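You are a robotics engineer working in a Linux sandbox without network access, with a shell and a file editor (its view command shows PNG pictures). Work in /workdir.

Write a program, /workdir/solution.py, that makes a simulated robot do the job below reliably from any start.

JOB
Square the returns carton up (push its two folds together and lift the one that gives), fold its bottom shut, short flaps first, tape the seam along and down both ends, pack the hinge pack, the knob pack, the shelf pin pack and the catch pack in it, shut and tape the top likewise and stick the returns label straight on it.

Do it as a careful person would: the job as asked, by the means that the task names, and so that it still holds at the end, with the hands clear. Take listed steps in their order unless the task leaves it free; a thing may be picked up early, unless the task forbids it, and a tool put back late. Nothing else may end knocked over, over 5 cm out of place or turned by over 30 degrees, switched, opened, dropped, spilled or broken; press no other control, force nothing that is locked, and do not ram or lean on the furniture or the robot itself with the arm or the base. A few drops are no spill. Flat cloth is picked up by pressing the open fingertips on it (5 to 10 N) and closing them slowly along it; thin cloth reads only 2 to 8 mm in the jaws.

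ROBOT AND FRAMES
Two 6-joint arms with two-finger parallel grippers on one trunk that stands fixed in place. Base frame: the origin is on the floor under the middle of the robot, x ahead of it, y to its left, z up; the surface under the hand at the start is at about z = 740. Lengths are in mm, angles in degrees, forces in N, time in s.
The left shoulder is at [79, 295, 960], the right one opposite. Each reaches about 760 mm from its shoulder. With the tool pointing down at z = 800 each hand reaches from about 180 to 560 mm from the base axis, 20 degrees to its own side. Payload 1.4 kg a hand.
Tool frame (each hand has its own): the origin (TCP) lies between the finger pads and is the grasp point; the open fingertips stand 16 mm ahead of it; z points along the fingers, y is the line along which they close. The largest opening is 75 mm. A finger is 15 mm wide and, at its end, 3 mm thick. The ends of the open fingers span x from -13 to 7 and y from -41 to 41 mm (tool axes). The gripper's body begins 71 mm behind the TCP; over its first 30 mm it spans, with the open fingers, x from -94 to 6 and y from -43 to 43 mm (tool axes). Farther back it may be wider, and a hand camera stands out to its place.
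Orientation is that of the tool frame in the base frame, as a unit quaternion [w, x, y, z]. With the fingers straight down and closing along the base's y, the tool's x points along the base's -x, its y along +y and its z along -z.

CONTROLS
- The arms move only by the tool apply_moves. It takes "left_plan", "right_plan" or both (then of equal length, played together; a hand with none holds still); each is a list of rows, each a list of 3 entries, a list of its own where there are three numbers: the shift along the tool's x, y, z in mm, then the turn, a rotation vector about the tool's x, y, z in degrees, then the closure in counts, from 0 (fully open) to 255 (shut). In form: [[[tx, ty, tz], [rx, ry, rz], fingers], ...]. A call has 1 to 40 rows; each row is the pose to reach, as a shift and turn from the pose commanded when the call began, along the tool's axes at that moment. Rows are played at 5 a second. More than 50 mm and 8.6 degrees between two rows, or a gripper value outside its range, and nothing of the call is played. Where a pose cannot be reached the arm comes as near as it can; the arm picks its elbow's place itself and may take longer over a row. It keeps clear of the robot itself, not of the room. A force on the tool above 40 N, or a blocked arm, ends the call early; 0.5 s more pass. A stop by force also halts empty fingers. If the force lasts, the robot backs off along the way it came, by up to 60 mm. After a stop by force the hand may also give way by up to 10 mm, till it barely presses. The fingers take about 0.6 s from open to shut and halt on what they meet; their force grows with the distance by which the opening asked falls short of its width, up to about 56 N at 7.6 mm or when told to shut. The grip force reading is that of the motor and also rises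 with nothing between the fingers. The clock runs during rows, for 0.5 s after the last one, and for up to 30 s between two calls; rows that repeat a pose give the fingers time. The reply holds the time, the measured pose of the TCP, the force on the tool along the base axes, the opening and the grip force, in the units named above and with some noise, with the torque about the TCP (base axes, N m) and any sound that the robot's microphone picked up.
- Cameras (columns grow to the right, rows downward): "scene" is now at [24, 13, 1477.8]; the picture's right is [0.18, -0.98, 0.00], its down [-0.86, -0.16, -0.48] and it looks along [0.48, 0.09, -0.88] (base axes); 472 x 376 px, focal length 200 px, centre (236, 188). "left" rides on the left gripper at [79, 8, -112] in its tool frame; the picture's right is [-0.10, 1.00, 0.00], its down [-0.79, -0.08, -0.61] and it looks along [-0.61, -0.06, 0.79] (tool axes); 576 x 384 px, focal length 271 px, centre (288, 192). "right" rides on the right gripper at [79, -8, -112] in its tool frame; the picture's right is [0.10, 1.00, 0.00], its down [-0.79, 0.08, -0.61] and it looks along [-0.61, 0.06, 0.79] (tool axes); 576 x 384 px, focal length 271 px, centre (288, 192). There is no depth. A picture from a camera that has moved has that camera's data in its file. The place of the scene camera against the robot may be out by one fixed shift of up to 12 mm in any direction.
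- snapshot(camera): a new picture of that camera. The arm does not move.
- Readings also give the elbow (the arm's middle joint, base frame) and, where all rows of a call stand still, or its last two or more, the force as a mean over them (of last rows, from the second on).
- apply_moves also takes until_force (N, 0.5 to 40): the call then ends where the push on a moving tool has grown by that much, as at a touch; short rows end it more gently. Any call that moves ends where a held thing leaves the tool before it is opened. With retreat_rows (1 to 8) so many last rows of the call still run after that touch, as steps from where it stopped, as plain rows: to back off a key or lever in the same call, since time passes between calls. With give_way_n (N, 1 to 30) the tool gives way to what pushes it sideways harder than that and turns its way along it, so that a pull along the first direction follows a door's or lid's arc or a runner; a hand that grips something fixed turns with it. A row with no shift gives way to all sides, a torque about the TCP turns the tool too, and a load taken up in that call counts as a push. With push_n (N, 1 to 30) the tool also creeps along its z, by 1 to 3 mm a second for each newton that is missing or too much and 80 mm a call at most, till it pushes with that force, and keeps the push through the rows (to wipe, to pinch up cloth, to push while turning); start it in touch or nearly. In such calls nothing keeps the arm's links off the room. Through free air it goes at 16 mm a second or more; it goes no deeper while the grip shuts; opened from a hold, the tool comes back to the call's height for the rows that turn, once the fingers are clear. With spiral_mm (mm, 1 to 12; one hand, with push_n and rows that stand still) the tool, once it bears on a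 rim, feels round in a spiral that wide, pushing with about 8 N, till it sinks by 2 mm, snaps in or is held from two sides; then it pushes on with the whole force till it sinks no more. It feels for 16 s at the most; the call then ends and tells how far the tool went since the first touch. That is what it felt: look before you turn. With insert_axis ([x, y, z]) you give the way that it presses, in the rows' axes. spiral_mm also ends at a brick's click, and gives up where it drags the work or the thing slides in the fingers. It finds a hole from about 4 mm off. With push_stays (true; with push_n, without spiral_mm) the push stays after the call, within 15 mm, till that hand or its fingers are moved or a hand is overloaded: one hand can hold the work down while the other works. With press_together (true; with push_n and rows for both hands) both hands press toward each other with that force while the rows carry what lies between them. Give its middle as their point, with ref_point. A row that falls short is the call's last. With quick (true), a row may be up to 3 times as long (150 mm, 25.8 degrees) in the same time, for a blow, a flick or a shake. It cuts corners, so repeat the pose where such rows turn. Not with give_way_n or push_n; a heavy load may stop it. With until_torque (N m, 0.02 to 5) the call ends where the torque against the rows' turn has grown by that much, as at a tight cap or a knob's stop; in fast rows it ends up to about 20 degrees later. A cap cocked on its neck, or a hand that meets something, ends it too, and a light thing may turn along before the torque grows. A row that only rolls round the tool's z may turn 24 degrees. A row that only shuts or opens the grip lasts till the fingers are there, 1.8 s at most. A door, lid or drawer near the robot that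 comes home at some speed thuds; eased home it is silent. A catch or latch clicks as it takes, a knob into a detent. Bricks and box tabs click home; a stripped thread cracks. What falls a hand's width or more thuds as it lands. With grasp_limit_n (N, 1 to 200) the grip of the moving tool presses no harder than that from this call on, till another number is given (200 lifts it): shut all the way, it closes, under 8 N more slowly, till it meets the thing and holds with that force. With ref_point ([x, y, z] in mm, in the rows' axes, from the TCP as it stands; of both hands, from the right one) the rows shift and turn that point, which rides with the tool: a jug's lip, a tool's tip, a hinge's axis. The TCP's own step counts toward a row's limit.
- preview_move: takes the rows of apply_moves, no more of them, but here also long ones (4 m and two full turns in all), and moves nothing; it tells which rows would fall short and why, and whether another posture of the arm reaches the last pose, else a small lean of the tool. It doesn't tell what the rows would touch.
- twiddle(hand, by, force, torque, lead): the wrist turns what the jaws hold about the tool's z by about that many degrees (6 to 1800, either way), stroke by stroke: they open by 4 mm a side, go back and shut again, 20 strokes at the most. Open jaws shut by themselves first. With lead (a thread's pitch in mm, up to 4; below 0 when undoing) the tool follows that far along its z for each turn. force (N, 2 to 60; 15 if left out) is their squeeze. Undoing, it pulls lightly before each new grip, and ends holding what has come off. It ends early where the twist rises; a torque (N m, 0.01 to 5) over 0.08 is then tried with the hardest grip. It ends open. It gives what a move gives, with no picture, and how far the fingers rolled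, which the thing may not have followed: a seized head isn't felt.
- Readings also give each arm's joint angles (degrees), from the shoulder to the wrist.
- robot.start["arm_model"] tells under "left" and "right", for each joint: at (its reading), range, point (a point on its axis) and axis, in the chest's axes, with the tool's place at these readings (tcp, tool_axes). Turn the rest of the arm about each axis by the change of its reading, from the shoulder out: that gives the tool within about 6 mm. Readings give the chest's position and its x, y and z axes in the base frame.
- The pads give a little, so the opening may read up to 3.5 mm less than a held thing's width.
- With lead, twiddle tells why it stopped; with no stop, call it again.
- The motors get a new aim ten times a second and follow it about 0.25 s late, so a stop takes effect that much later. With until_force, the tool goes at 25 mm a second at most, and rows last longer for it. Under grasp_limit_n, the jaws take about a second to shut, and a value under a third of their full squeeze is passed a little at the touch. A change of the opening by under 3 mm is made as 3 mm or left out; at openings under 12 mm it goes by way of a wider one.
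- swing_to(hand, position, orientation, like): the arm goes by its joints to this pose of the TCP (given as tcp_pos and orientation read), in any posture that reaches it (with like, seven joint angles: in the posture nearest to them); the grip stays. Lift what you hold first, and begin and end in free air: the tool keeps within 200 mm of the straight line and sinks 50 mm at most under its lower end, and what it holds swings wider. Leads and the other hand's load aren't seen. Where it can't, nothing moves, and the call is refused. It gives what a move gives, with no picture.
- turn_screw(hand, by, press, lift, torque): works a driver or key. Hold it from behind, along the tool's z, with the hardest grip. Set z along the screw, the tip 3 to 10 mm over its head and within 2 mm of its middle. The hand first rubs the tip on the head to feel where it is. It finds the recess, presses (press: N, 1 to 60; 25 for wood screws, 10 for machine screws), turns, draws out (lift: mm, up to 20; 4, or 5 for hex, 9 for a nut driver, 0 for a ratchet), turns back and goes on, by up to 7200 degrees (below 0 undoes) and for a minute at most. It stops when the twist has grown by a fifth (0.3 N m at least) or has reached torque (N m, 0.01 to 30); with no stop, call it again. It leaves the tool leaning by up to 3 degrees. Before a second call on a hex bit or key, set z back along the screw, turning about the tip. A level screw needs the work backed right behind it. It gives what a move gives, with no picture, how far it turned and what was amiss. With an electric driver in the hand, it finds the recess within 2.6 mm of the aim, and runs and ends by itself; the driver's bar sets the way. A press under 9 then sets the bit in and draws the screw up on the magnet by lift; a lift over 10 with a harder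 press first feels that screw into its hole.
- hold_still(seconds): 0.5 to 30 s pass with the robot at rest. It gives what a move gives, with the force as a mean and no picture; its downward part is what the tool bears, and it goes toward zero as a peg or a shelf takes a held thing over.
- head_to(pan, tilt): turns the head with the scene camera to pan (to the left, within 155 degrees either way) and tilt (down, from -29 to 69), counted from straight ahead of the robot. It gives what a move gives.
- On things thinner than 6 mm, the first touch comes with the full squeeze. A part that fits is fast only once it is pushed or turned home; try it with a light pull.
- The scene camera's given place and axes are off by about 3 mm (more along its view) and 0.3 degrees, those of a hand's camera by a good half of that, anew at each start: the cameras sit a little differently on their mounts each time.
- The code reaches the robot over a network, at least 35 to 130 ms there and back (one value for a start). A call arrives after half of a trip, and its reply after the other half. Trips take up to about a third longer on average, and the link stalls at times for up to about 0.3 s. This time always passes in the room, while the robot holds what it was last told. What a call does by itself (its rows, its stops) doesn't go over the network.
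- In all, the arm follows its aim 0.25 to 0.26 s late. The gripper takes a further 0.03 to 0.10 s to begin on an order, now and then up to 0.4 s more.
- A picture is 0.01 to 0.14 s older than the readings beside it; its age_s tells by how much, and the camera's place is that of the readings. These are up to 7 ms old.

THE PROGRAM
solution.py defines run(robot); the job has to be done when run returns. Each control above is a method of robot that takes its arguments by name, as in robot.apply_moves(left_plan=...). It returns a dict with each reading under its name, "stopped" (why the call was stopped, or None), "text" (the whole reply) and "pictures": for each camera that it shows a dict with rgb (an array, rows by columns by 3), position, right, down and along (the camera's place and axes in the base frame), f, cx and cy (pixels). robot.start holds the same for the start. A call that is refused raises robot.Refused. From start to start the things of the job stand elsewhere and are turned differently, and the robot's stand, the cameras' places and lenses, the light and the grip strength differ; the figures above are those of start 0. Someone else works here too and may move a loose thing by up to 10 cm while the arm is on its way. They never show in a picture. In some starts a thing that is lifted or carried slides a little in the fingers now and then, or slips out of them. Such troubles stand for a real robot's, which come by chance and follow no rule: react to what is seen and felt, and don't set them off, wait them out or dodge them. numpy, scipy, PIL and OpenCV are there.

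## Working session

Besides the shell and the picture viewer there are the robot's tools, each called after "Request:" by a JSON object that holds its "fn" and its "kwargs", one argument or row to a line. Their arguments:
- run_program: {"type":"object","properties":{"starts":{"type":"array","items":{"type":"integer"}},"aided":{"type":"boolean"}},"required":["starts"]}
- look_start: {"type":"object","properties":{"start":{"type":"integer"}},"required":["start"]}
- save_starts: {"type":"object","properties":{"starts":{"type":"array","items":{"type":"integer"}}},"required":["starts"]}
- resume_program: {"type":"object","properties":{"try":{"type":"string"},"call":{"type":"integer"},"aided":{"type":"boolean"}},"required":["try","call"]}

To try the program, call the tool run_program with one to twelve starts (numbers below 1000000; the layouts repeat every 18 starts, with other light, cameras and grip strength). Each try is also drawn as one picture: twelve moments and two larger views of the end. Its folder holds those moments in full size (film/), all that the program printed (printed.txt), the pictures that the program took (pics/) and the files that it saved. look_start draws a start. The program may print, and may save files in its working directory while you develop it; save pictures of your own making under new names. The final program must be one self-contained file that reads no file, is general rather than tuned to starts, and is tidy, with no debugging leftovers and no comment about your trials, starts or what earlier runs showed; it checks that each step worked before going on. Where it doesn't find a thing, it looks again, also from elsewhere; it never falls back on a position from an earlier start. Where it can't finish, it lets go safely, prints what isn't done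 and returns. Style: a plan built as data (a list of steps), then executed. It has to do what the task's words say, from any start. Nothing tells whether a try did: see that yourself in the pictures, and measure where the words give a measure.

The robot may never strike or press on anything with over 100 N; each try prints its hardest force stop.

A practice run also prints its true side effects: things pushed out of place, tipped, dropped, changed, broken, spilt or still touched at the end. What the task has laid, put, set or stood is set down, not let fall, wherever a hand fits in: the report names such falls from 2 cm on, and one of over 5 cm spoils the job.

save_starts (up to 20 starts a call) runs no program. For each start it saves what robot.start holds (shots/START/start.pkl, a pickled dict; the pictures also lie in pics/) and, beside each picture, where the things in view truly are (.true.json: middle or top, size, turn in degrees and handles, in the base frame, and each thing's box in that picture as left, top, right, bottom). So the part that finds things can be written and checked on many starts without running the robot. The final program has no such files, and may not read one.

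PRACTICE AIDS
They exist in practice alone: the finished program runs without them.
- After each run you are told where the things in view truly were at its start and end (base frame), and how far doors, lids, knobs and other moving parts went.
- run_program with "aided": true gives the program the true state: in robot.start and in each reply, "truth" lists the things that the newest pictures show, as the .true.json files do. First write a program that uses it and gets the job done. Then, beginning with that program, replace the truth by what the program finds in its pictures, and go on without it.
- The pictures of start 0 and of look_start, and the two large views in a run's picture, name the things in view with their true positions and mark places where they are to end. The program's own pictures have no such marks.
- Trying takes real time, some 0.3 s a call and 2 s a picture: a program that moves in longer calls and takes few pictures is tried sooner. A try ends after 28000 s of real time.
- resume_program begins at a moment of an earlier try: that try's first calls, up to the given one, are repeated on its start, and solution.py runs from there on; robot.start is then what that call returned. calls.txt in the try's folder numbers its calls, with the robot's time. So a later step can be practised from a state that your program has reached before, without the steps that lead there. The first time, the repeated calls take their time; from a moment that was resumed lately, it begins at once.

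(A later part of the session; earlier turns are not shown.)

```bash
cd /workdir; cat src/f_see.py src/g_fit.py
```

```text
from e_plan import *


# ---------------------------------------------------------------- pictures

DIRECTIONS = 12
OPPONENTS = np.float32([[0.33, 1.2, 0], [0.33, -1.2, 1], [0.33, 0, -1]])


def shades(rgb):
    return np.log(np.float32(rgb) + 12) @ OPPONENTS


def nudged(pose, change):
    """The pose after a shift and a turn along its own axes."""
    return pose @ Pose(change[:3], from_rotvec(change[3:]))


class Picture:
    """A picture, where its camera truly was, and in which of its pixels the robot may hide the subject."""

    def __init__(self, shot, camera, rig, subject):
        self.rgb, self.camera, self.f = shot["rgb"], camera, shot["f"]
        self.centre = vec(shot["cx"], shot["cy"]) - 0.5
        told = np.column_stack([shot["right"], shot["down"], shot["along"]])
        self.told = Pose(shot["position"], Rotation.from_matrix(told).as_matrix())
        self.hand = dict(zip(HANDS, rig.hands)).get(camera)
        if self.hand:
            self.q = self.hand.posture() - self.hand.offset
            self.mount = self.hand.nominal.forward(self.hand.q).inv() @ self.told
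        self.pose = nudged(self.hand.pose() @ self.mount if self.hand else self.told, rig.lenses[camera])
        self.tint = rig.tints[camera]
        self.clear = np.ones(self.rgb.shape[:2], np.uint8)
        self.hide(TRUNK[0].balls(60), 5)
        for hand in rig.hands:
            between_pads = hand is self.hand and subject is not None and subject is hand.thing
            for balls in hand.arm.parts(hand.posture(), hand.gap)[2 * between_pads:]:
                self.hide(balls, 3 if hand is self.hand else 10)

    def project(self, points):
        seen = (points - self.pose.p) @ self.pose.R
        return self.centre + self.f * seen[..., :2] / np.maximum(seen[..., 2:], 1e-3)

    def hide(self, balls, margin):
        ring = self.pose.R @ rot(Z, np.arange(0, 360, 45)) @ X
        points = (balls[:, None, :3] + ring * (1.1 * balls[:, None, 3:] + margin)).reshape(-1, 3)
        points = points[(points - self.pose.p) @ self.pose.R[:, 2] > 12]
        if len(points):
            cv2.fillConvexPoly(self.clear, cv2.convexHull(self.project(points).astype(np.int32)), 0)

    def read(self, image, pixels, smooth=cv2.INTER_LINEAR):
        """The image's values at the pixels, and zero beyond its edges."""
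        flat = np.clip(pixels, -9, 9999).astype(np.float32).reshape(-1, 2)
        rows = np.resize(flat, (len(flat) // 1000 + 1, 1000, 2))
        values = cv2.remap(image, rows, None, smooth).reshape(rows.size // 2, -1)[:len(flat)]
        return values.reshape(pixels.shape[:-1] + image.shape[2:])

    def shows(self, pixels):
        return self.read(self.clear, pixels, cv2.INTER_NEAREST) > 0

    def colours(self, points):
        """Brightness, redness and yellowness at the points, counted from the table's, and which points are shown."""
        pixels = self.project(points)
        return shades(self.read(self.rgb, pixels)) - self.tint, self.shows(pixels)

    def halved(self):
        small = copy.copy(self)
        vars(small).pop("edges", None), vars(small).pop("wide_edges", None)
        small.rgb, small.clear = cv2.pyrDown(self.rgb), self.clear[::2, ::2].copy()
        small.f, small.centre = self.f / 2, self.centre / 2
        return small

    def coarse(self, point, size):
        """The picture shrunk till a pixel covers about that size at the point."""
        return self.halved.coarse(point, size) if 1.5 * norm(point - self.pose.p) < size * self.f else self

    def edges(self):
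        """Thin lines along the picture's edges: one image for each direction, one below the other."""
        colours = np.sqrt(np.float32(self.rgb) + 20) @ OPPONENTS
        across, along = np.mgrid[-5:6, -5:6][::-1]
        lines = []
        for angle in np.arange(DIRECTIONS) * 180 / DIRECTIONS:
            u, v = across * cosd(angle) + along * sind(angle), along * cosd(angle) - across * sind(angle)
            bell = np.exp(-u * u / 1.3 - v * v / 8)
            step = cv2.transform(cv2.filter2D(colours, -1, u * bell / (u * u * bell).sum()) ** 2, np.ones((1, 3)))
            step = np.log1p(step / (3 * np.median(step[::5, ::5]) + 1e-3))
            ridge = np.exp(-u * u / 8 - v * v / 1.3)
            lines.append(np.clip((step - cv2.filter2D(step, -1, ridge / ridge.sum())) * 250, 0, 255).astype(np.uint8))
        return np.vstack(lines)

    def wide_edges(self):
        """The same lines widened, counted from their mean, and zero where the robot is."""
        wide = cv2.GaussianBlur(cv2.dilate(self.edges, np.ones((2, 2))), (0, 0), 0.8).reshape(DIRECTIONS, *self.clear.shape)
        return ((wide - np.float32(wide.mean())) * self.clear / 2).astype(np.int16)


# ---------------------------------------------------------------- finding the arms' and cameras' errors

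CELL, PATCH = 1.5, 44
MAP = np.stack(np.meshgrid(np.arange(130, 790, CELL), np.arange(-800, 560, CELL), TABLE, indexing="ij"), -1)[:, :, 0]


def blurred(image, sigma, mask):
    return cv2.GaussianBlur(image * mask, (0, 0), sigma) / (cv2.GaussianBlur(mask, (0, 0), sigma) + 1e-4)


def grain(picture):
    """A map of the table's faint grain as the picture shows it; zero where it shows something else."""
    pixels = picture.project(MAP)
    shade = picture.read(np.log(picture.rgb.mean(axis=2, dtype=np.float32) + 10), pixels, cv2.INTER_CUBIC)
    steep = norm(MAP - picture.pose.p) < 2.6 * (picture.pose.p[2] - TABLE)
    mask = cv2.erode(np.float32(picture.shows(pixels) & steep), np.ones((5, 5)))
    for _ in range(2):
        detail = (blurred(shade, 0.8, mask) - blurred(shade, 4, mask)) * mask
        mask = mask * cv2.erode(np.float32(np.abs(detail) < 0.07), np.ones((7, 7)))
    return detail * mask / np.sqrt(blurred(detail ** 2, 8, mask) + 2e-5)


def matches(first, second, reach):
    """Patches of one map that are found in the other: both places, and how sharply each direction is fixed."""
    both = cv2.blur(np.float32(first != 0), (PATCH, PATCH)) * cv2.blur(np.float32(second != 0), (PATCH, PATCH))
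    edge = PATCH // 2 + reach
    for row, column in np.argwhere(both[edge:-edge:24, edge:-edge:24] > 0.4) * 24 + edge:
        patch = first[row - PATCH // 2:row + PATCH // 2, column - PATCH // 2:column + PATCH // 2]
        fit = cv2.matchTemplate(second[row - edge:row + edge, column - edge:column + edge], patch, cv2.TM_CCORR)
        fit /= PATCH ** 2
        a, b = np.unravel_index(fit.argmax(), fit.shape)
        if fit[a, b] < 0.25 or not (0 < a < 2 * reach and 0 < b < 2 * reach):
            continue
        top = fit[a - 1:a + 2, b - 1:b + 2]
        skew = (top[0, 2] + top[2, 0] - top[0, 0] - top[2, 2]) / 4
        bend = np.array([[top[:, 1] @ (-1, 2, -1), skew], [skew, top[1] @ (-1, 2, -1)]])
        if np.linalg.eigvalsh(bend)[0] > 1e-3:
            shift = np.linalg.solve(bend, vec(top[2, 1] - top[0, 1], top[1, 2] - top[1, 0]) / 2) + (a, b) - reach
            yield MAP[row, column], MAP[row, column] + CELL * vec(*shift, 0), np.linalg.cholesky(bend)


def calibrate(rig, pictures, covers):
    """Finds the errors of the trunk, arms and cameras with which the pictures agree on the table's bare grain."""
    bare = clearance(dots(MAP)[..., None, :], covers) > 32
    bases = [hand.arm.base for hand in rig.hands]
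    lens, base, joints = [1.5] * 3 + [0.17] * 3, [4, 2, 1] + [0.2] * 3, [1, 1, 1, 1.5, 1.5, 2]
    spread = np.array([[0, 0, 1, 0.1, 0.2, 0.8], [7] * 3 + [0.35] * 3] + [lens, base, joints] * 2
                      + [[0.05, 0.08, 0.06, 0.12, 0.12, 0.15]] * len(pictures))

    def poses(x):
        """Sets the errors in the rig, and returns where the cameras were by them."""
        trunk, rig.lenses["scene"], *errors = x.reshape(-1, 6) * spread
        for k, hand in enumerate(rig.hands):
            rig.lenses[hand.name], shift, hand.offset = errors[3 * k:3 * k + 3]
            hand.arm.base = nudged(Pose(960 * Z), trunk) @ nudged(bases[k] - 960 * Z, shift)
        return [nudged(p.hand.arm.forward(p.q + p.hand.offset + play) @ p.mount if p.hand else p.told,
                       rig.lenses[p.camera]) for p, play in zip(pictures, errors[6:])]

    def misfit(x):
        found = poses(x)
        seen = Pose([pose.p for pose in found], [pose.R for pose in found])[pairs]
        ways = spin(seen.R, rays)
        spots = seen.p[..., :2] + ways[..., :2] / ways[..., 2:] * (TABLE - seen.p[..., 2:])
        return ((spots[:, :1] - spots[:, 1:]) @ sharpness).ravel() * 5

    x = np.zeros(spread.size)
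    for reach, scales in ((28, (30, 15, 8, 4, 3)), (12, (6, 3, 2)), (5, (2, 1.5, 1))):
        maps = [grain(picture) * bare for picture in pictures]
        pairs, rays, sharpness = map(np.array, zip(*[
            ((i, j), (pictures[i].pose.inv() @ a, pictures[j].pose.inv() @ b), sharp)
            for i, j in itertools.combinations(range(len(maps)), 2) for a, b, sharp in matches(maps[i], maps[j], reach)]))
        start, before = x, misfit(x)
        slope = np.column_stack([misfit(x + 0.01 * step) - before for step in np.eye(len(x))]) / 0.01
        for scale in np.repeat(scales, 4):
            off = norm((before + slope @ (x - start)).reshape(-1, 2))
            weighted = slope.T * np.repeat(0.3 / (1 + (off / scale) ** 2) ** 2, 2)
            x = np.linalg.solve(weighted @ slope + np.eye(len(x)), weighted @ (slope @ start - before))
        for picture, pose in zip(pictures, poses(x)):
            picture.pose = pose
    for hand in rig.hands:
        hand.aim.pose = hand.pose()
from f_see import *


# ---------------------------------------------------------------- fitting shapes to pictures

@functools.cache
def prism(half, sides):
    """A block's faces (normals, distances), and points on its edges with the edges' directions and faces."""
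    turns = np.arange(sides) * 360 / sides
    normals = np.vstack([rot(Z, turns) @ X, Z, -Z])
    corners = rot(Z, turns + 180 / sides) @ X / cosd(180 / sides) * half
    up = Z * half[2]
    edges = [(corners[k] - up, corners[k] + up, k, (k + 1) % sides) for k in range(sides)]
    edges += [(corners[k - 1] + end * up, corners[k] + end * up, k, face)
              for k in range(sides) for end, face in ((1, sides), (-1, sides + 1))]
    marks = [(a + (b - a) * (k + 0.5) / count, unit(b - a), faces) for a, b, *faces in edges
             for count in [round(norm(b - a) / 9)] for k in range(count)]
    reach = (np.vstack([corners + up, corners - up]) @ normals.T).max(axis=0)
    return normals, reach, *map(np.array, zip(*marks))


def hidden(points, eye, block):
    """Whether the block lies between the eye and each point."""
    normals, reach = prism(tuple(block.half), block.sides)[:2]
    back = block.pose.inv()
    start, end = normals @ (back @ eye) - reach + 0.4, (back @ points) @ normals.T - reach + 0.4
    cut = start / (start - end + 1e-9)
    return np.where(start > end, cut, 0).max(axis=1) < np.where(start > end, 1, np.minimum(cut, 1)).min(axis=1)


def outline(blocks, picture, screens=()):
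    """Points on the blocks' edges that the picture can show, the edges' directions, and each point's block."""
    found = []
    for k, block in enumerate(blocks):
        normals, reach, points, ways, faces = prism(tuple(block.half), block.sides)
        facing = (normals @ (block.pose.inv() @ picture.pose.p) > reach)[faces]
        sharp = (normals[faces[:, 0]] * normals[faces[:, 1]]).sum(axis=1) < 0.5
        keep = (facing.sum(axis=1) == 1) | facing.all(axis=1) & sharp
        found.append((block.pose @ points[keep], ways[keep] @ block.pose.R.T, np.full(keep.sum(), k)))
    points, ways, owners = map(np.concatenate, zip(*found))
    keep = (points - picture.pose.p) @ picture.pose.R[:, 2] > 30
    for block in [*blocks, *screens]:
        keep[keep] = ~hidden(points[keep], picture.pose.p, block)
    points, ways = points[keep], ways[keep]
    along = picture.project(points + ways) - picture.project(points)
    return points, unit(along[:, ::-1] * (1, -1) + 1e-9), owners[keep]


def layers(across):
    """Which of a picture's edge images holds the edges that are square to each direction."""
    return np.round(heading(across) * DIRECTIONS / 180).astype(int) % DIRECTIONS


def search(blocks, picture, shifts, screens):
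    """How much better than chance the picture shows the blocks' edges after each of the shifts along y and x."""
    points, across, _ = outline(blocks, picture, screens)
    every = slice(None, None, 1 + len(points) // 150)
    lens = np.array([picture.f * X, picture.f * Y, Z]) + np.outer((*picture.centre, 0), Z)
    step, total = shifts[1] - shifts[0], np.zeros((len(shifts),) * 2, np.float32)
    for point, layer in zip(points[every], layers(across[every])):
        mapping = lens @ picture.pose.R.T @ np.column_stack([X * step, Y * step, point + shifts[0] * (X + Y) - picture.pose.p])
        total += cv2.warpPerspective(picture.wide_edges[layer], mapping, total.shape, flags=cv2.WARP_INVERSE_MAP)
    return total / (127 * (len(points[every]) + 10))


def refine(shape, spread, pictures, screens=(), widths=(5, 3, 1.5)):
    """Finds the numbers x, which are zero to within spread, with which the blocks shape(x) lie on the pictures' edges.

    Returns them, the share of the edges that is seen where it should be, and how well each number is fixed."""
    spread = np.array(spread, float)
    x, offsets = 0 * spread, np.linspace(-3, 3, 37)
    for width in widths:
        blocks = shape(x)
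        moves = [[b.pose @ a.pose.inv() for a, b in zip(blocks, shape(x + 0.1 * step))] for step in np.eye(len(x))]
        moves = Pose([[move.p for move in row] for row in moves], [[move.R for move in row] for row in moves])
        slopes, strengths = [], []
        for picture in pictures:
            picture = picture.coarse(blocks[0].pose.p, width / 2)
            points, across, owners = outline(blocks, picture, screens)
            pixels = picture.project(points)
            size = np.hypot(0.6, width * picture.f / norm(points - picture.pose.p))[:, None]
            probes = pixels[:, None] + across[:, None] * (size * offsets)[..., None]
            shown = picture.shows(probes)
            strength = picture.read(picture.edges, probes + np.outer(layers(across), (0, len(picture.rgb)))[:, None])
            slope = ((picture.project(moves[:, owners] @ points) - pixels) * across).sum(axis=-1).T / 0.1
            slopes.append((slope / size)[shown[:, 12:25].all(axis=1)])
            strengths.append(((strength / 255) ** 2 * shown * size)[shown[:, 12:25].all(axis=1)])
        slopes, strengths = np.vstack(slopes), np.vstack(strengths)
        change = 0 * x
        for _ in range(12):
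            votes = strengths * np.exp(-0.5 * (offsets - (slopes @ change)[:, None]) ** 2)
            votes /= votes.sum(axis=1, keepdims=True) + 1
            firmness = 0.3 * slopes.T * votes.sum(axis=1) @ slopes + np.diag(spread ** -2.0)
            change = np.linalg.solve(firmness, 0.3 * slopes.T @ votes @ offsets - x / spread ** 2)
        x = x + change
    return x, votes.sum() / (len(votes) + 5), np.sqrt(np.diag(np.linalg.inv(firmness)))


def support(block, pictures, screens):
    """How much better than chance the pictures show the block's edges."""
    total, count = 0.0, 30
    for picture in pictures:
        picture = picture.coarse(block.pose.p, 3)
        points, across, _ = outline([block], picture, screens)
        pixels = picture.project(points)
        columns, rows = np.round(pixels[picture.shows(pixels)]).astype(int).T
        total += picture.wide_edges[layers(across[picture.shows(pixels)]), rows, columns].sum()
        count += len(rows)
    return total / (127 * count)


def likeness(picture, points, colour):
    """How nearly the picture shows the colour at each point, and which points it shows."""
    found, shown = picture.colours(points)
    return np.exp(-(((found - colour) / (0.7, 0.16, 0.16)) ** 2).sum(axis=-1)) * shown, shown


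def peaks(score, count):
    """The rows and columns of the highest summits."""
    summits = np.where(score == ndimage.maximum_filter(score, 11), score, -np.inf)
    return np.unravel_index(np.argsort(-summits, axis=None)[:count], score.shape)


def spots_of(thing, pictures, table, others, count):
    """The places on the table, clear of the other blocks, that show most of the thing's colour."""
    places = MAP[::4, ::4] + Z * ((thing.pose @ thing.mark)[2] - TABLE)
    found, shown = np.sum([likeness(picture, places, thing.colour) for picture in pictures], axis=0)
    free = (clearance(dots(places)[..., None, :], others) > 10) & (table.gaps(dots(MAP[::4, ::4])) < 1)
    score = cv2.GaussianBlur(found / (shown + 0.5) * free, (0, 0), min(12, norm(thing.parts[0].half) / 16)) * free
    return places[peaks(score, count)]


def best_views(thing, pictures, count):
    points = np.vstack([block.balls(50)[:, :3] for block in thing.looks()])
    return sorted(pictures, key=lambda p: -p.shows(p.project(points)).mean() ** 2 * np.sqrt(
        p.f / max(300, norm(p.pose.p - thing.pose.p))))[:count]


def fit(thing, pictures, screens):
    """The thing moved onto the edges near it, and how surely the pictures show it there."""
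    x, share, _ = refine(lambda x: thing.changed(x).looks(), thing.spread, pictures, screens)
    thing = thing.changed(x)
    if thing.colour:
        points = thing.balls(12)[:, :3]
        found, shown = np.sum([likeness(picture, points, thing.colour) for picture in pictures], axis=(0, 2))
        share *= min(1, 0.3 + found / (shown + 1) / 0.04)
    return thing, share


def likeliest(options):
    """Of fits (thing, share), the first one unless another is clearly better."""
    best = max(options, key=lambda option: option[1])
    return best if best[1] > options[0][1] + 0.04 else options[0]


def hunt(thing, pictures, screens, spot, reach, views=3):
    """Looks for the thing with its mark within reach of the spot."""
    size = max(norm(block.pose.p - thing.pose @ thing.mark) + norm(block.half) for block in thing.looks())
    step, turn = 3.0 if size < 150 else 5.0, thing.turn
    shifts, mark, options = np.arange(-reach, reach + 1, step), vec(*spot[:2], (thing.pose @ thing.mark)[2]), []
    chosen = [picture.coarse(mark, step) for picture in
              best_views(thing.at(placed(thing.mark, mark, thing.pose.R)), pictures, views)]
    for angle in np.linspace(-turn, turn, 1 + 2 * math.ceil(math.radians(turn) * size / (2.5 * step))):
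        twin = thing.at(placed(thing.mark, mark, rot(Z, angle) @ thing.pose.R))
        score = sum(search(twin.looks(), picture, shifts, screens) for picture in chosen)
        options += [(score[row, column], twin.at(twin.pose + (shifts[column], shifts[row], 0)))
                    for row, column in zip(*peaks(score, 3))]
    tried = []
    for _, twin in sorted(options, key=lambda option: -option[0]):
        if len(tried) < 4 and all(max(twin.pose.distance(other.pose)) > 15 for other in tried):
            tried.append(twin)
    return max((fit(twin, best_views(twin, pictures, 2 * views), screens) for twin in tried), key=lambda option: option[1])
```

```bash
cd /workdir; cat src/h_look.py src/j_run.py
```

```text
from g_fit import *


# ---------------------------------------------------------------- looking

# Postures from which the hands' cameras see the table in overlapping views, with all joints well apart.
VIEWS = {"left": [(57, 29, 93, 76, 126, 49), (-7, -35, 135, 50, 63, 75), (-7, -32, 146, 46, 55, 90),
                  (38, 39, 102, -21, 42, 96), (40, 49, 55, 70, 40, -2), (50, 46, 63, 70, 110, -85),
                  (52, 7, 135, -21, 99, -103)],
         "right": [(38, 35, 75, 48, 44, 33), (-50, 6, 148, 22, 20, 102), (-84, -2, 137, 21, 45, 107),
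                   (15, 27, 97, 77, 137, 39), (78, -35, 145, 74, 150, -40), (42, 15, 116, 23, 75, -105),
                   (-8, 4, 111, 63, 80, -23)]}
CLEARLY = 0.68
CAMERA, SIGHT = vec(79, 0, -113), unit((-0.3, 0, 0.95))

PACKS = {"hinge pack": ((85, 52, 40), (-0.6, -0.41, -0.52)), "knob pack": ((70, 50, 38), (-0.6, -0.55, 0)),
         "shelf pin pack": ((80, 45, 30), (-0.6, 0.6, -0.16)), "catch pack": ((65, 50, 35), (-0.5, 0.39, 0.27))}


class Unseen(Thing):
    """The space that the hands keep out of while the things on the table are not known."""
    parts = [box((450, 0, 780), (600, 1800, 76)), box((630, -150, 873), (200, 700, 280)),
             box((400, 450, 1100), (1200, 100, 900))]


class Eyes(Bench):
    """Finds the things and keeps track of them."""

    def __init__(self, robot):
        super().__init__(robot)
        self.table, self.leaflet = Table("table", Pose(Z * TABLE)), Leaflet("leaflet", level(0, 0, TABLE + 133, -90))
        self.carton, self.feeder = Carton("carton"), Feeder("label feeder", Pose(Z * (TABLE + 37)))
        self.gun = Gun("tape gun", Pose(Z * (TABLE + 29)))
        self.packs = {name: Pack(name, *looks) for name, looks in PACKS.items()}

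    def picture(self, camera, subject=None):
        return Picture(self.robot.snapshot(camera=camera)["pictures"][camera], camera, self, subject)

    def pictures_of(self, thing):
        """New pictures from the scene camera and from each hand's camera that has the thing in view."""
        rays = [hand.pose().inv() @ thing.balls(60)[:, :3] - CAMERA for hand in self.hands]
        return [self.picture("scene")] + [self.picture(hand.name, thing) for hand, ray in zip(self.hands, rays)
                                          if np.mean((unit(ray) @ SIGHT > 0.8) & (norm(ray) < 520)) > 0.15]

    def screens(self, thing):
        return [block for other in self.things if other not in (thing, self.table) for block in other.looks()]

    def aside(self, *hands):
        """Takes the hands high up, out of the scene camera's view."""
        for hand in hands or self.hands:
            pose = hand.arm.forward(vec(0, -30, 75, 60, 90, 0))
            if max(hand.aim.pose.distance(pose)) > 5:
                self.travel(hand, pose, rest=0)

    def tour(self):
        """Pictures of the whole table from the hands' cameras, and last from the scene camera."""
        pictures, unseen = [], Unseen("unseen", Pose())
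        self.things.append(unseen)
        self.aside(self.right)
        for hand in self.hands:
            for view in VIEWS[hand.name]:
                pose = hand.arm.forward(vec(*view))
                if clearance(hand.outline(pose, 75), self.blocks()) > 4:
                    self.travel(hand, pose, None if hand.thing else 75)
                    pictures.append(self.picture(hand.name))
            self.aside(hand)
        self.things.remove(unseen)
        return pictures + [self.picture("scene")]

    def peek(self, target, toward=-Z, distances=(250, 300, 350), hands=None):
        """A picture of the target from a hand's camera that looks about in the given direction."""
        rays = ATTITUDES @ SIGHT
        off = np.degrees(np.arccos(np.clip(rays @ unit(toward), -1, 1)))
        index, distance = grid(np.flatnonzero(off < 45), distances)
        index = index.astype(int)
        poses = placed(CAMERA, target - rays[index] * distance[:, None], ATTITUDES[index])
        stage = Stage(poses, off[index] ** 2 / 40 + (distance - distances[0]) / 20, self.blocks(), 75, leeway=-15)
        hand, (pose,) = self.plan_grip([stage], "look", hands)
        self.aside(self.other(hand))
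        self.travel(hand, pose, None if hand.thing else 75)
        return self.picture(hand.name)

    def spots(self, thing, pictures):
        return spots_of(thing, pictures, self.table.looks()[0], self.screens(thing), 3)

    def find(self, thing, pictures, variants):
        """Searches the whole table for the thing. True if the pictures surely show it."""
        others, options = self.screens(thing), []
        for twin in variants:
            if not thing.colour:
                found, _ = hunt(twin, pictures[-1:], others, (500, -180), 300)
                options.append(fit(found, best_views(found, pictures, 6), others))
                continue
            for spot in self.spots(twin, pictures):
                options.append(hunt(twin, pictures, others, spot, 20 + 0.6 * norm(twin.parts[0].half)))
                if options[-1][1] > CLEARLY + 0.08:
                    break
        return self.accept(thing, *likeliest(options), pictures)

    def accept(self, thing, found, share, pictures):
        if share > thing.sure:
            vars(thing).update(vars(found))
        return share > thing.sure

    def survey(self):
        self.robot.head_to(pan=-10, tilt=62)
        self.things = []
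        pictures = self.tour()
        for camera, tint in self.tints.items():
            seen = [picture.colours(MAP[40:300:6, 120:780:6]) for picture in pictures if picture.camera == camera]
            tint += np.median(np.vstack([colours[shown] for colours, shown in seen]), axis=0)
        self.find(self.carton, pictures[-1:], [self.carton])
        calibrate(self, pictures, self.carton.blocks())
        for thing in (self.table, self.carton, self.leaflet, self.feeder, self.gun, *self.packs.values()):
            if not self.find(thing, pictures, [thing]):
                self.seek(thing, pictures)
            self.things.append(thing)
        self.carton.turn = 60

    def glance(self, thing):
        """Corrects the thing's pose from new pictures, with the hands where they are. True if it is seen."""
        pictures = self.pictures_of(thing)
        return self.accept(thing, *fit(thing, pictures, self.screens(thing)), pictures)

    def follows(self, thing):
        """Whether the scene camera sees the thing about so, whichever way it is tilted."""
        x, share, _ = refine(lambda x: thing.at(nudged(thing.pose, x)).looks(), (6, 6, 6, 4, 3, 3), [self.picture("scene")],
                             self.screens(self.carton), (8, 5, 3, 1.5))
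        self.watch(f"follows {share:.2f} {np.round(x)}")
        return share > 0.5

    def look(self, thing):
        """Finds the thing anew: at its place, near it, and at last from elsewhere. Returns how it has moved."""
        before, pictures, screens = thing.pose, self.pictures_of(thing), self.screens(thing)
        options = [fit(thing, pictures, screens)]
        if options[0][1] < CLEARLY:
            options += [hunt(twin, pictures, screens, twin.pose @ twin.mark, 125) for twin in thing.variants()]
        if not self.accept(thing, *likeliest(options), pictures):
            self.seek(thing)
            raise Moved(f"the {thing.name} had to be looked for")
        return thing.pose @ before.inv()

    def seek(self, thing, pictures=()):
        """Looks for the thing with the hands out of the way, then closely at likely spots, and at last all over."""
        self.aside()
        pictures = [*pictures, self.picture("scene")]
        if self.find(thing, pictures, thing.variants()):
            return
        for spot in self.spots(thing, pictures) if thing.colour and self.leaflet in self.things else ():
            with contextlib.suppress(Failure):
                pictures.insert(0, self.peek(spot))
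                if self.find(thing, pictures, thing.variants()):
                    return
        if not self.find(thing, self.tour(), thing.variants()):
            raise Failure(f"the {thing.name} is not to be seen")

    def look_at_flaps(self):
        """Finds the carton and its upper flaps, however far these are from where they should be."""
        carton, angles = self.carton, np.arange(-24, 93, 4)
        self.look(carton)
        if carton.taped:
            return
        pictures, screens = self.pictures_of(carton), self.screens(carton)
        covered = max(carton.angles[1, Carton.LONG, side] for side in (1, -1)) > 20
        for key in itertools.product([1], (Carton.SHORT, Carton.LONG)[int(covered):], (1, -1)):
            others = carton.blocks(key) + screens
            score = np.array([support(carton.leaf(key, angle), pictures, others) for angle in angles])
            if score.max() > max(0.33, score[np.abs(angles - carton.angles[key]) < 7].max(initial=0) + 0.15):
                carton.angles[key] = float(angles[score.argmax()])

    def sees_inside(self, pack):
        """Whether a look into the open carton shows the pack's colour."""
        x, y = grid(range(-104, 105, 3), range(-76, 77, 3))
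        points = self.carton.pose @ np.column_stack([x, y, np.full(len(x), -10)])
        found, _ = likeness(self.peek(points.mean(axis=0), -Z, (300, 330, 360), [self.right]), points, pack.colour)
        return (found > 0.3).sum() > 10

    def bare_of_tape(self):
        """The parts of the carton's upper seam and end walls on which no tape is seen."""
        carton, across = self.carton, np.outer((-9, -3, 3, 9, -58, -46, 46, 58), Y)

        def covered(picture, stations):
            colours, shown = picture.colours(carton.pose @ (stations[:, None] + across))
            redder = colours[:, :4, 1].mean(axis=1) - colours[:, 4:, 1].mean(axis=1)
            return (redder > 0.06) & shown.all(axis=1)

        bare = []
        for name, stations, out, hand in (("seam", line((-100, 0, 55), (100, 0, 55), 11), Z, self.left),
                                          ("left end", line((-114, 0, 42), (-114, 0, 22), 3), -X, self.left),
                                          ("right end", line((114, 0, 42), (114, 0, 22), 3), X, self.right)):
            seen = covered(self.picture("scene"), stations) if out is Z else np.zeros(len(stations), bool)
            for steep in (0.8, 0.4):
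                if not seen.all():
                    seen |= covered(self.peek(carton.pose @ stations.mean(axis=0), -carton.pose.R @ (out + Z * steep),
                                              (200, 250, 300), [hand]), stations)
            bare += [name] * int((~seen).sum() > 1)
        return bare

    def confirm(self, thing, *poses):
        """The poses, which were planned for the thing, adjusted to where it is now."""
        before, parts = thing.pose, thing.parts
        change = self.look(thing)
        shift, turn = before.distance(thing.pose)
        if shift > 12 or turn > 8 or thing.parts is not parts:
            raise Moved(f"the {thing.name} has moved")
        return [change @ pose for pose in poses]

    def check_grip(self, hand):
        """Finds how the held thing sits in the jaws. Returns by how many mm and degrees it has slipped."""
        thing, tool, before = hand.thing, hand.pose(), hand.grip
        pictures, screens = self.pictures_of(thing), self.screens(thing)
        options = []
        for along, out, pitch in [(0, 0, 0), *itertools.product((-12, 0, 12), (0, 12), (-16, 0, 16))]:
            def held(x):
                return thing.at(nudged(tool, x + (along, 0, out, 0, pitch, 0)) @ before.inv())

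            x, share, _ = refine(lambda x: held(x).looks(), (8, 3, 8, 2, 8, 3), pictures, screens, (8, 5, 3, 1.5))
            options.append((share, held(x), np.hypot(*held(x).pose.distance(thing.pose))))
            if share > 0.75:
                break
        share, found, _ = max(options, key=lambda option: option[0] - option[2] / 300)
        if self.accept(thing, found, share, pictures):
            hand.hold(thing, thing.pose.inv() @ tool)
        return before.distance(hand.grip)
from i_steps import *


# ---------------------------------------------------------------- the plan and its execution

# Each step: what it does, and its actions. An action skips what is done already and checks its own result.
PLAN = [
    ("find the things", [("survey",)]),
    ("lay the tape gun ready", [("park_gun",)]),
    ("square the carton up", [("make_room",), ("slide",), ("square",)]),
    ("stand it bottom up", [("stand_up",)]),
    ("fold the bottom shut", [("shift", 134), ("tip_short",), ("fold_short", 142),
                              ("fold_long", 1), ("fold_long", -1), ("crease_long",)]),
    ("tape the bottom", [("shift", 134), ("tape",)]),
    ("turn the carton over", [("turn_over",)]),
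    *[(f"pack the {name}", [("stow", name)]) for name in SLOTS],
    ("fold the top shut", [("shift", 55), ("tip_short",), ("fold_short", 134),
                           ("fold_long", 1), ("fold_long", -1), ("crease_long",)]),
    ("tape the top", [("shift", 55), ("tape",)]),
    ("stick the label on", [("take_label",), ("stick_label",), ("inspect_label",)]),
    ("put the tape gun back", [("return_gun",)]),
]
ATTEMPTS = 6


class Worker(Job):
    """Carries out steps, and starts a step afresh when something has gone wrong in it."""

    def __init__(self, robot):
        super().__init__(robot)
        self.lost = []

    def withdraw(self, hand):
        """Takes the push off, opens empty fingers a little, and backs off the way that has most room."""
        now = hand.pose()
        gap = hand.aim.gap if hand.thing else min(75, hand.gap + 16)
        self.go(hand, Way(now, gap), rest=2)
        ways = unit(np.array([Z, Z - now.R[:, 2], -now.R[:, 2]]))
        stages = [Stage(now + ways * far, 0, self.blocks(*self.lost), gap, leeway=15) for far in (20, 40, 60)]
        cost = sum(rate(hand, [stage]) for stage in stages)
        if hand.arm.inverse(now + ways[cost.argmin()] * 60)[1] > 3:
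            self.go(hand, now + ways[cost.argmin()] * 60, step=15, rest=1)

    def free_hands(self):
        """Notes what has been dropped, takes the hands off the work, and sets down what they still hold."""
        for hand in self.hands:
            if not hand.thing:
                hand.let_go()
            elif abs(hand.gap + 2 - hand.thing.width) > 8:
                self.lost.append(hand.thing)
                hand.let_go()
        for hand in self.hands:
            self.withdraw(hand)
        for hand in self.hands:
            if hand.thing in self.things:
                self.aside(self.other(hand))
                self.put(hand, hand.thing.rest)
        self.aside()

    def recover(self):
        self.free_hands()
        if self.carton in self.things:
            self.look(self.carton)
            if self.carton.pose.R[2, 2] > 0.9:
                self.look_at_flaps()
        while self.lost:
            thing = self.lost[-1]
            if isinstance(thing, Pack) and self.carton.pose.R[2, 2] > 0.9 and self.sees_inside(thing):
                self.things.remove(thing)
            elif thing in self.things:
                self.seek(thing)
            self.lost.pop()

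    def act(self, action, *details):
        getattr(self, action)(*details)
        self.carton.guesses = []

    def carry_out(self, words, actions):
        for attempt in range(ATTEMPTS):
            try:
                if attempt:
                    self.recover()
                for action in actions:
                    self.act(*action)
                return True
            except (Failure, self.robot.Refused) as trouble:
                print(f"{words}: {trouble}")
        return False

    def work(self, plan):
        """Returns the steps that are not done."""
        left = list(plan)
        while left and self.carry_out(*left[0]):
            left.pop(0)
        self.carry_out("take the hands away", [("free_hands" if left else "aside",)])
        return left


def run(robot):
    left = Worker(robot).work(PLAN)
    print("Not done: " + "; ".join(words for words, _ in left) if left else "The job is done.")
```

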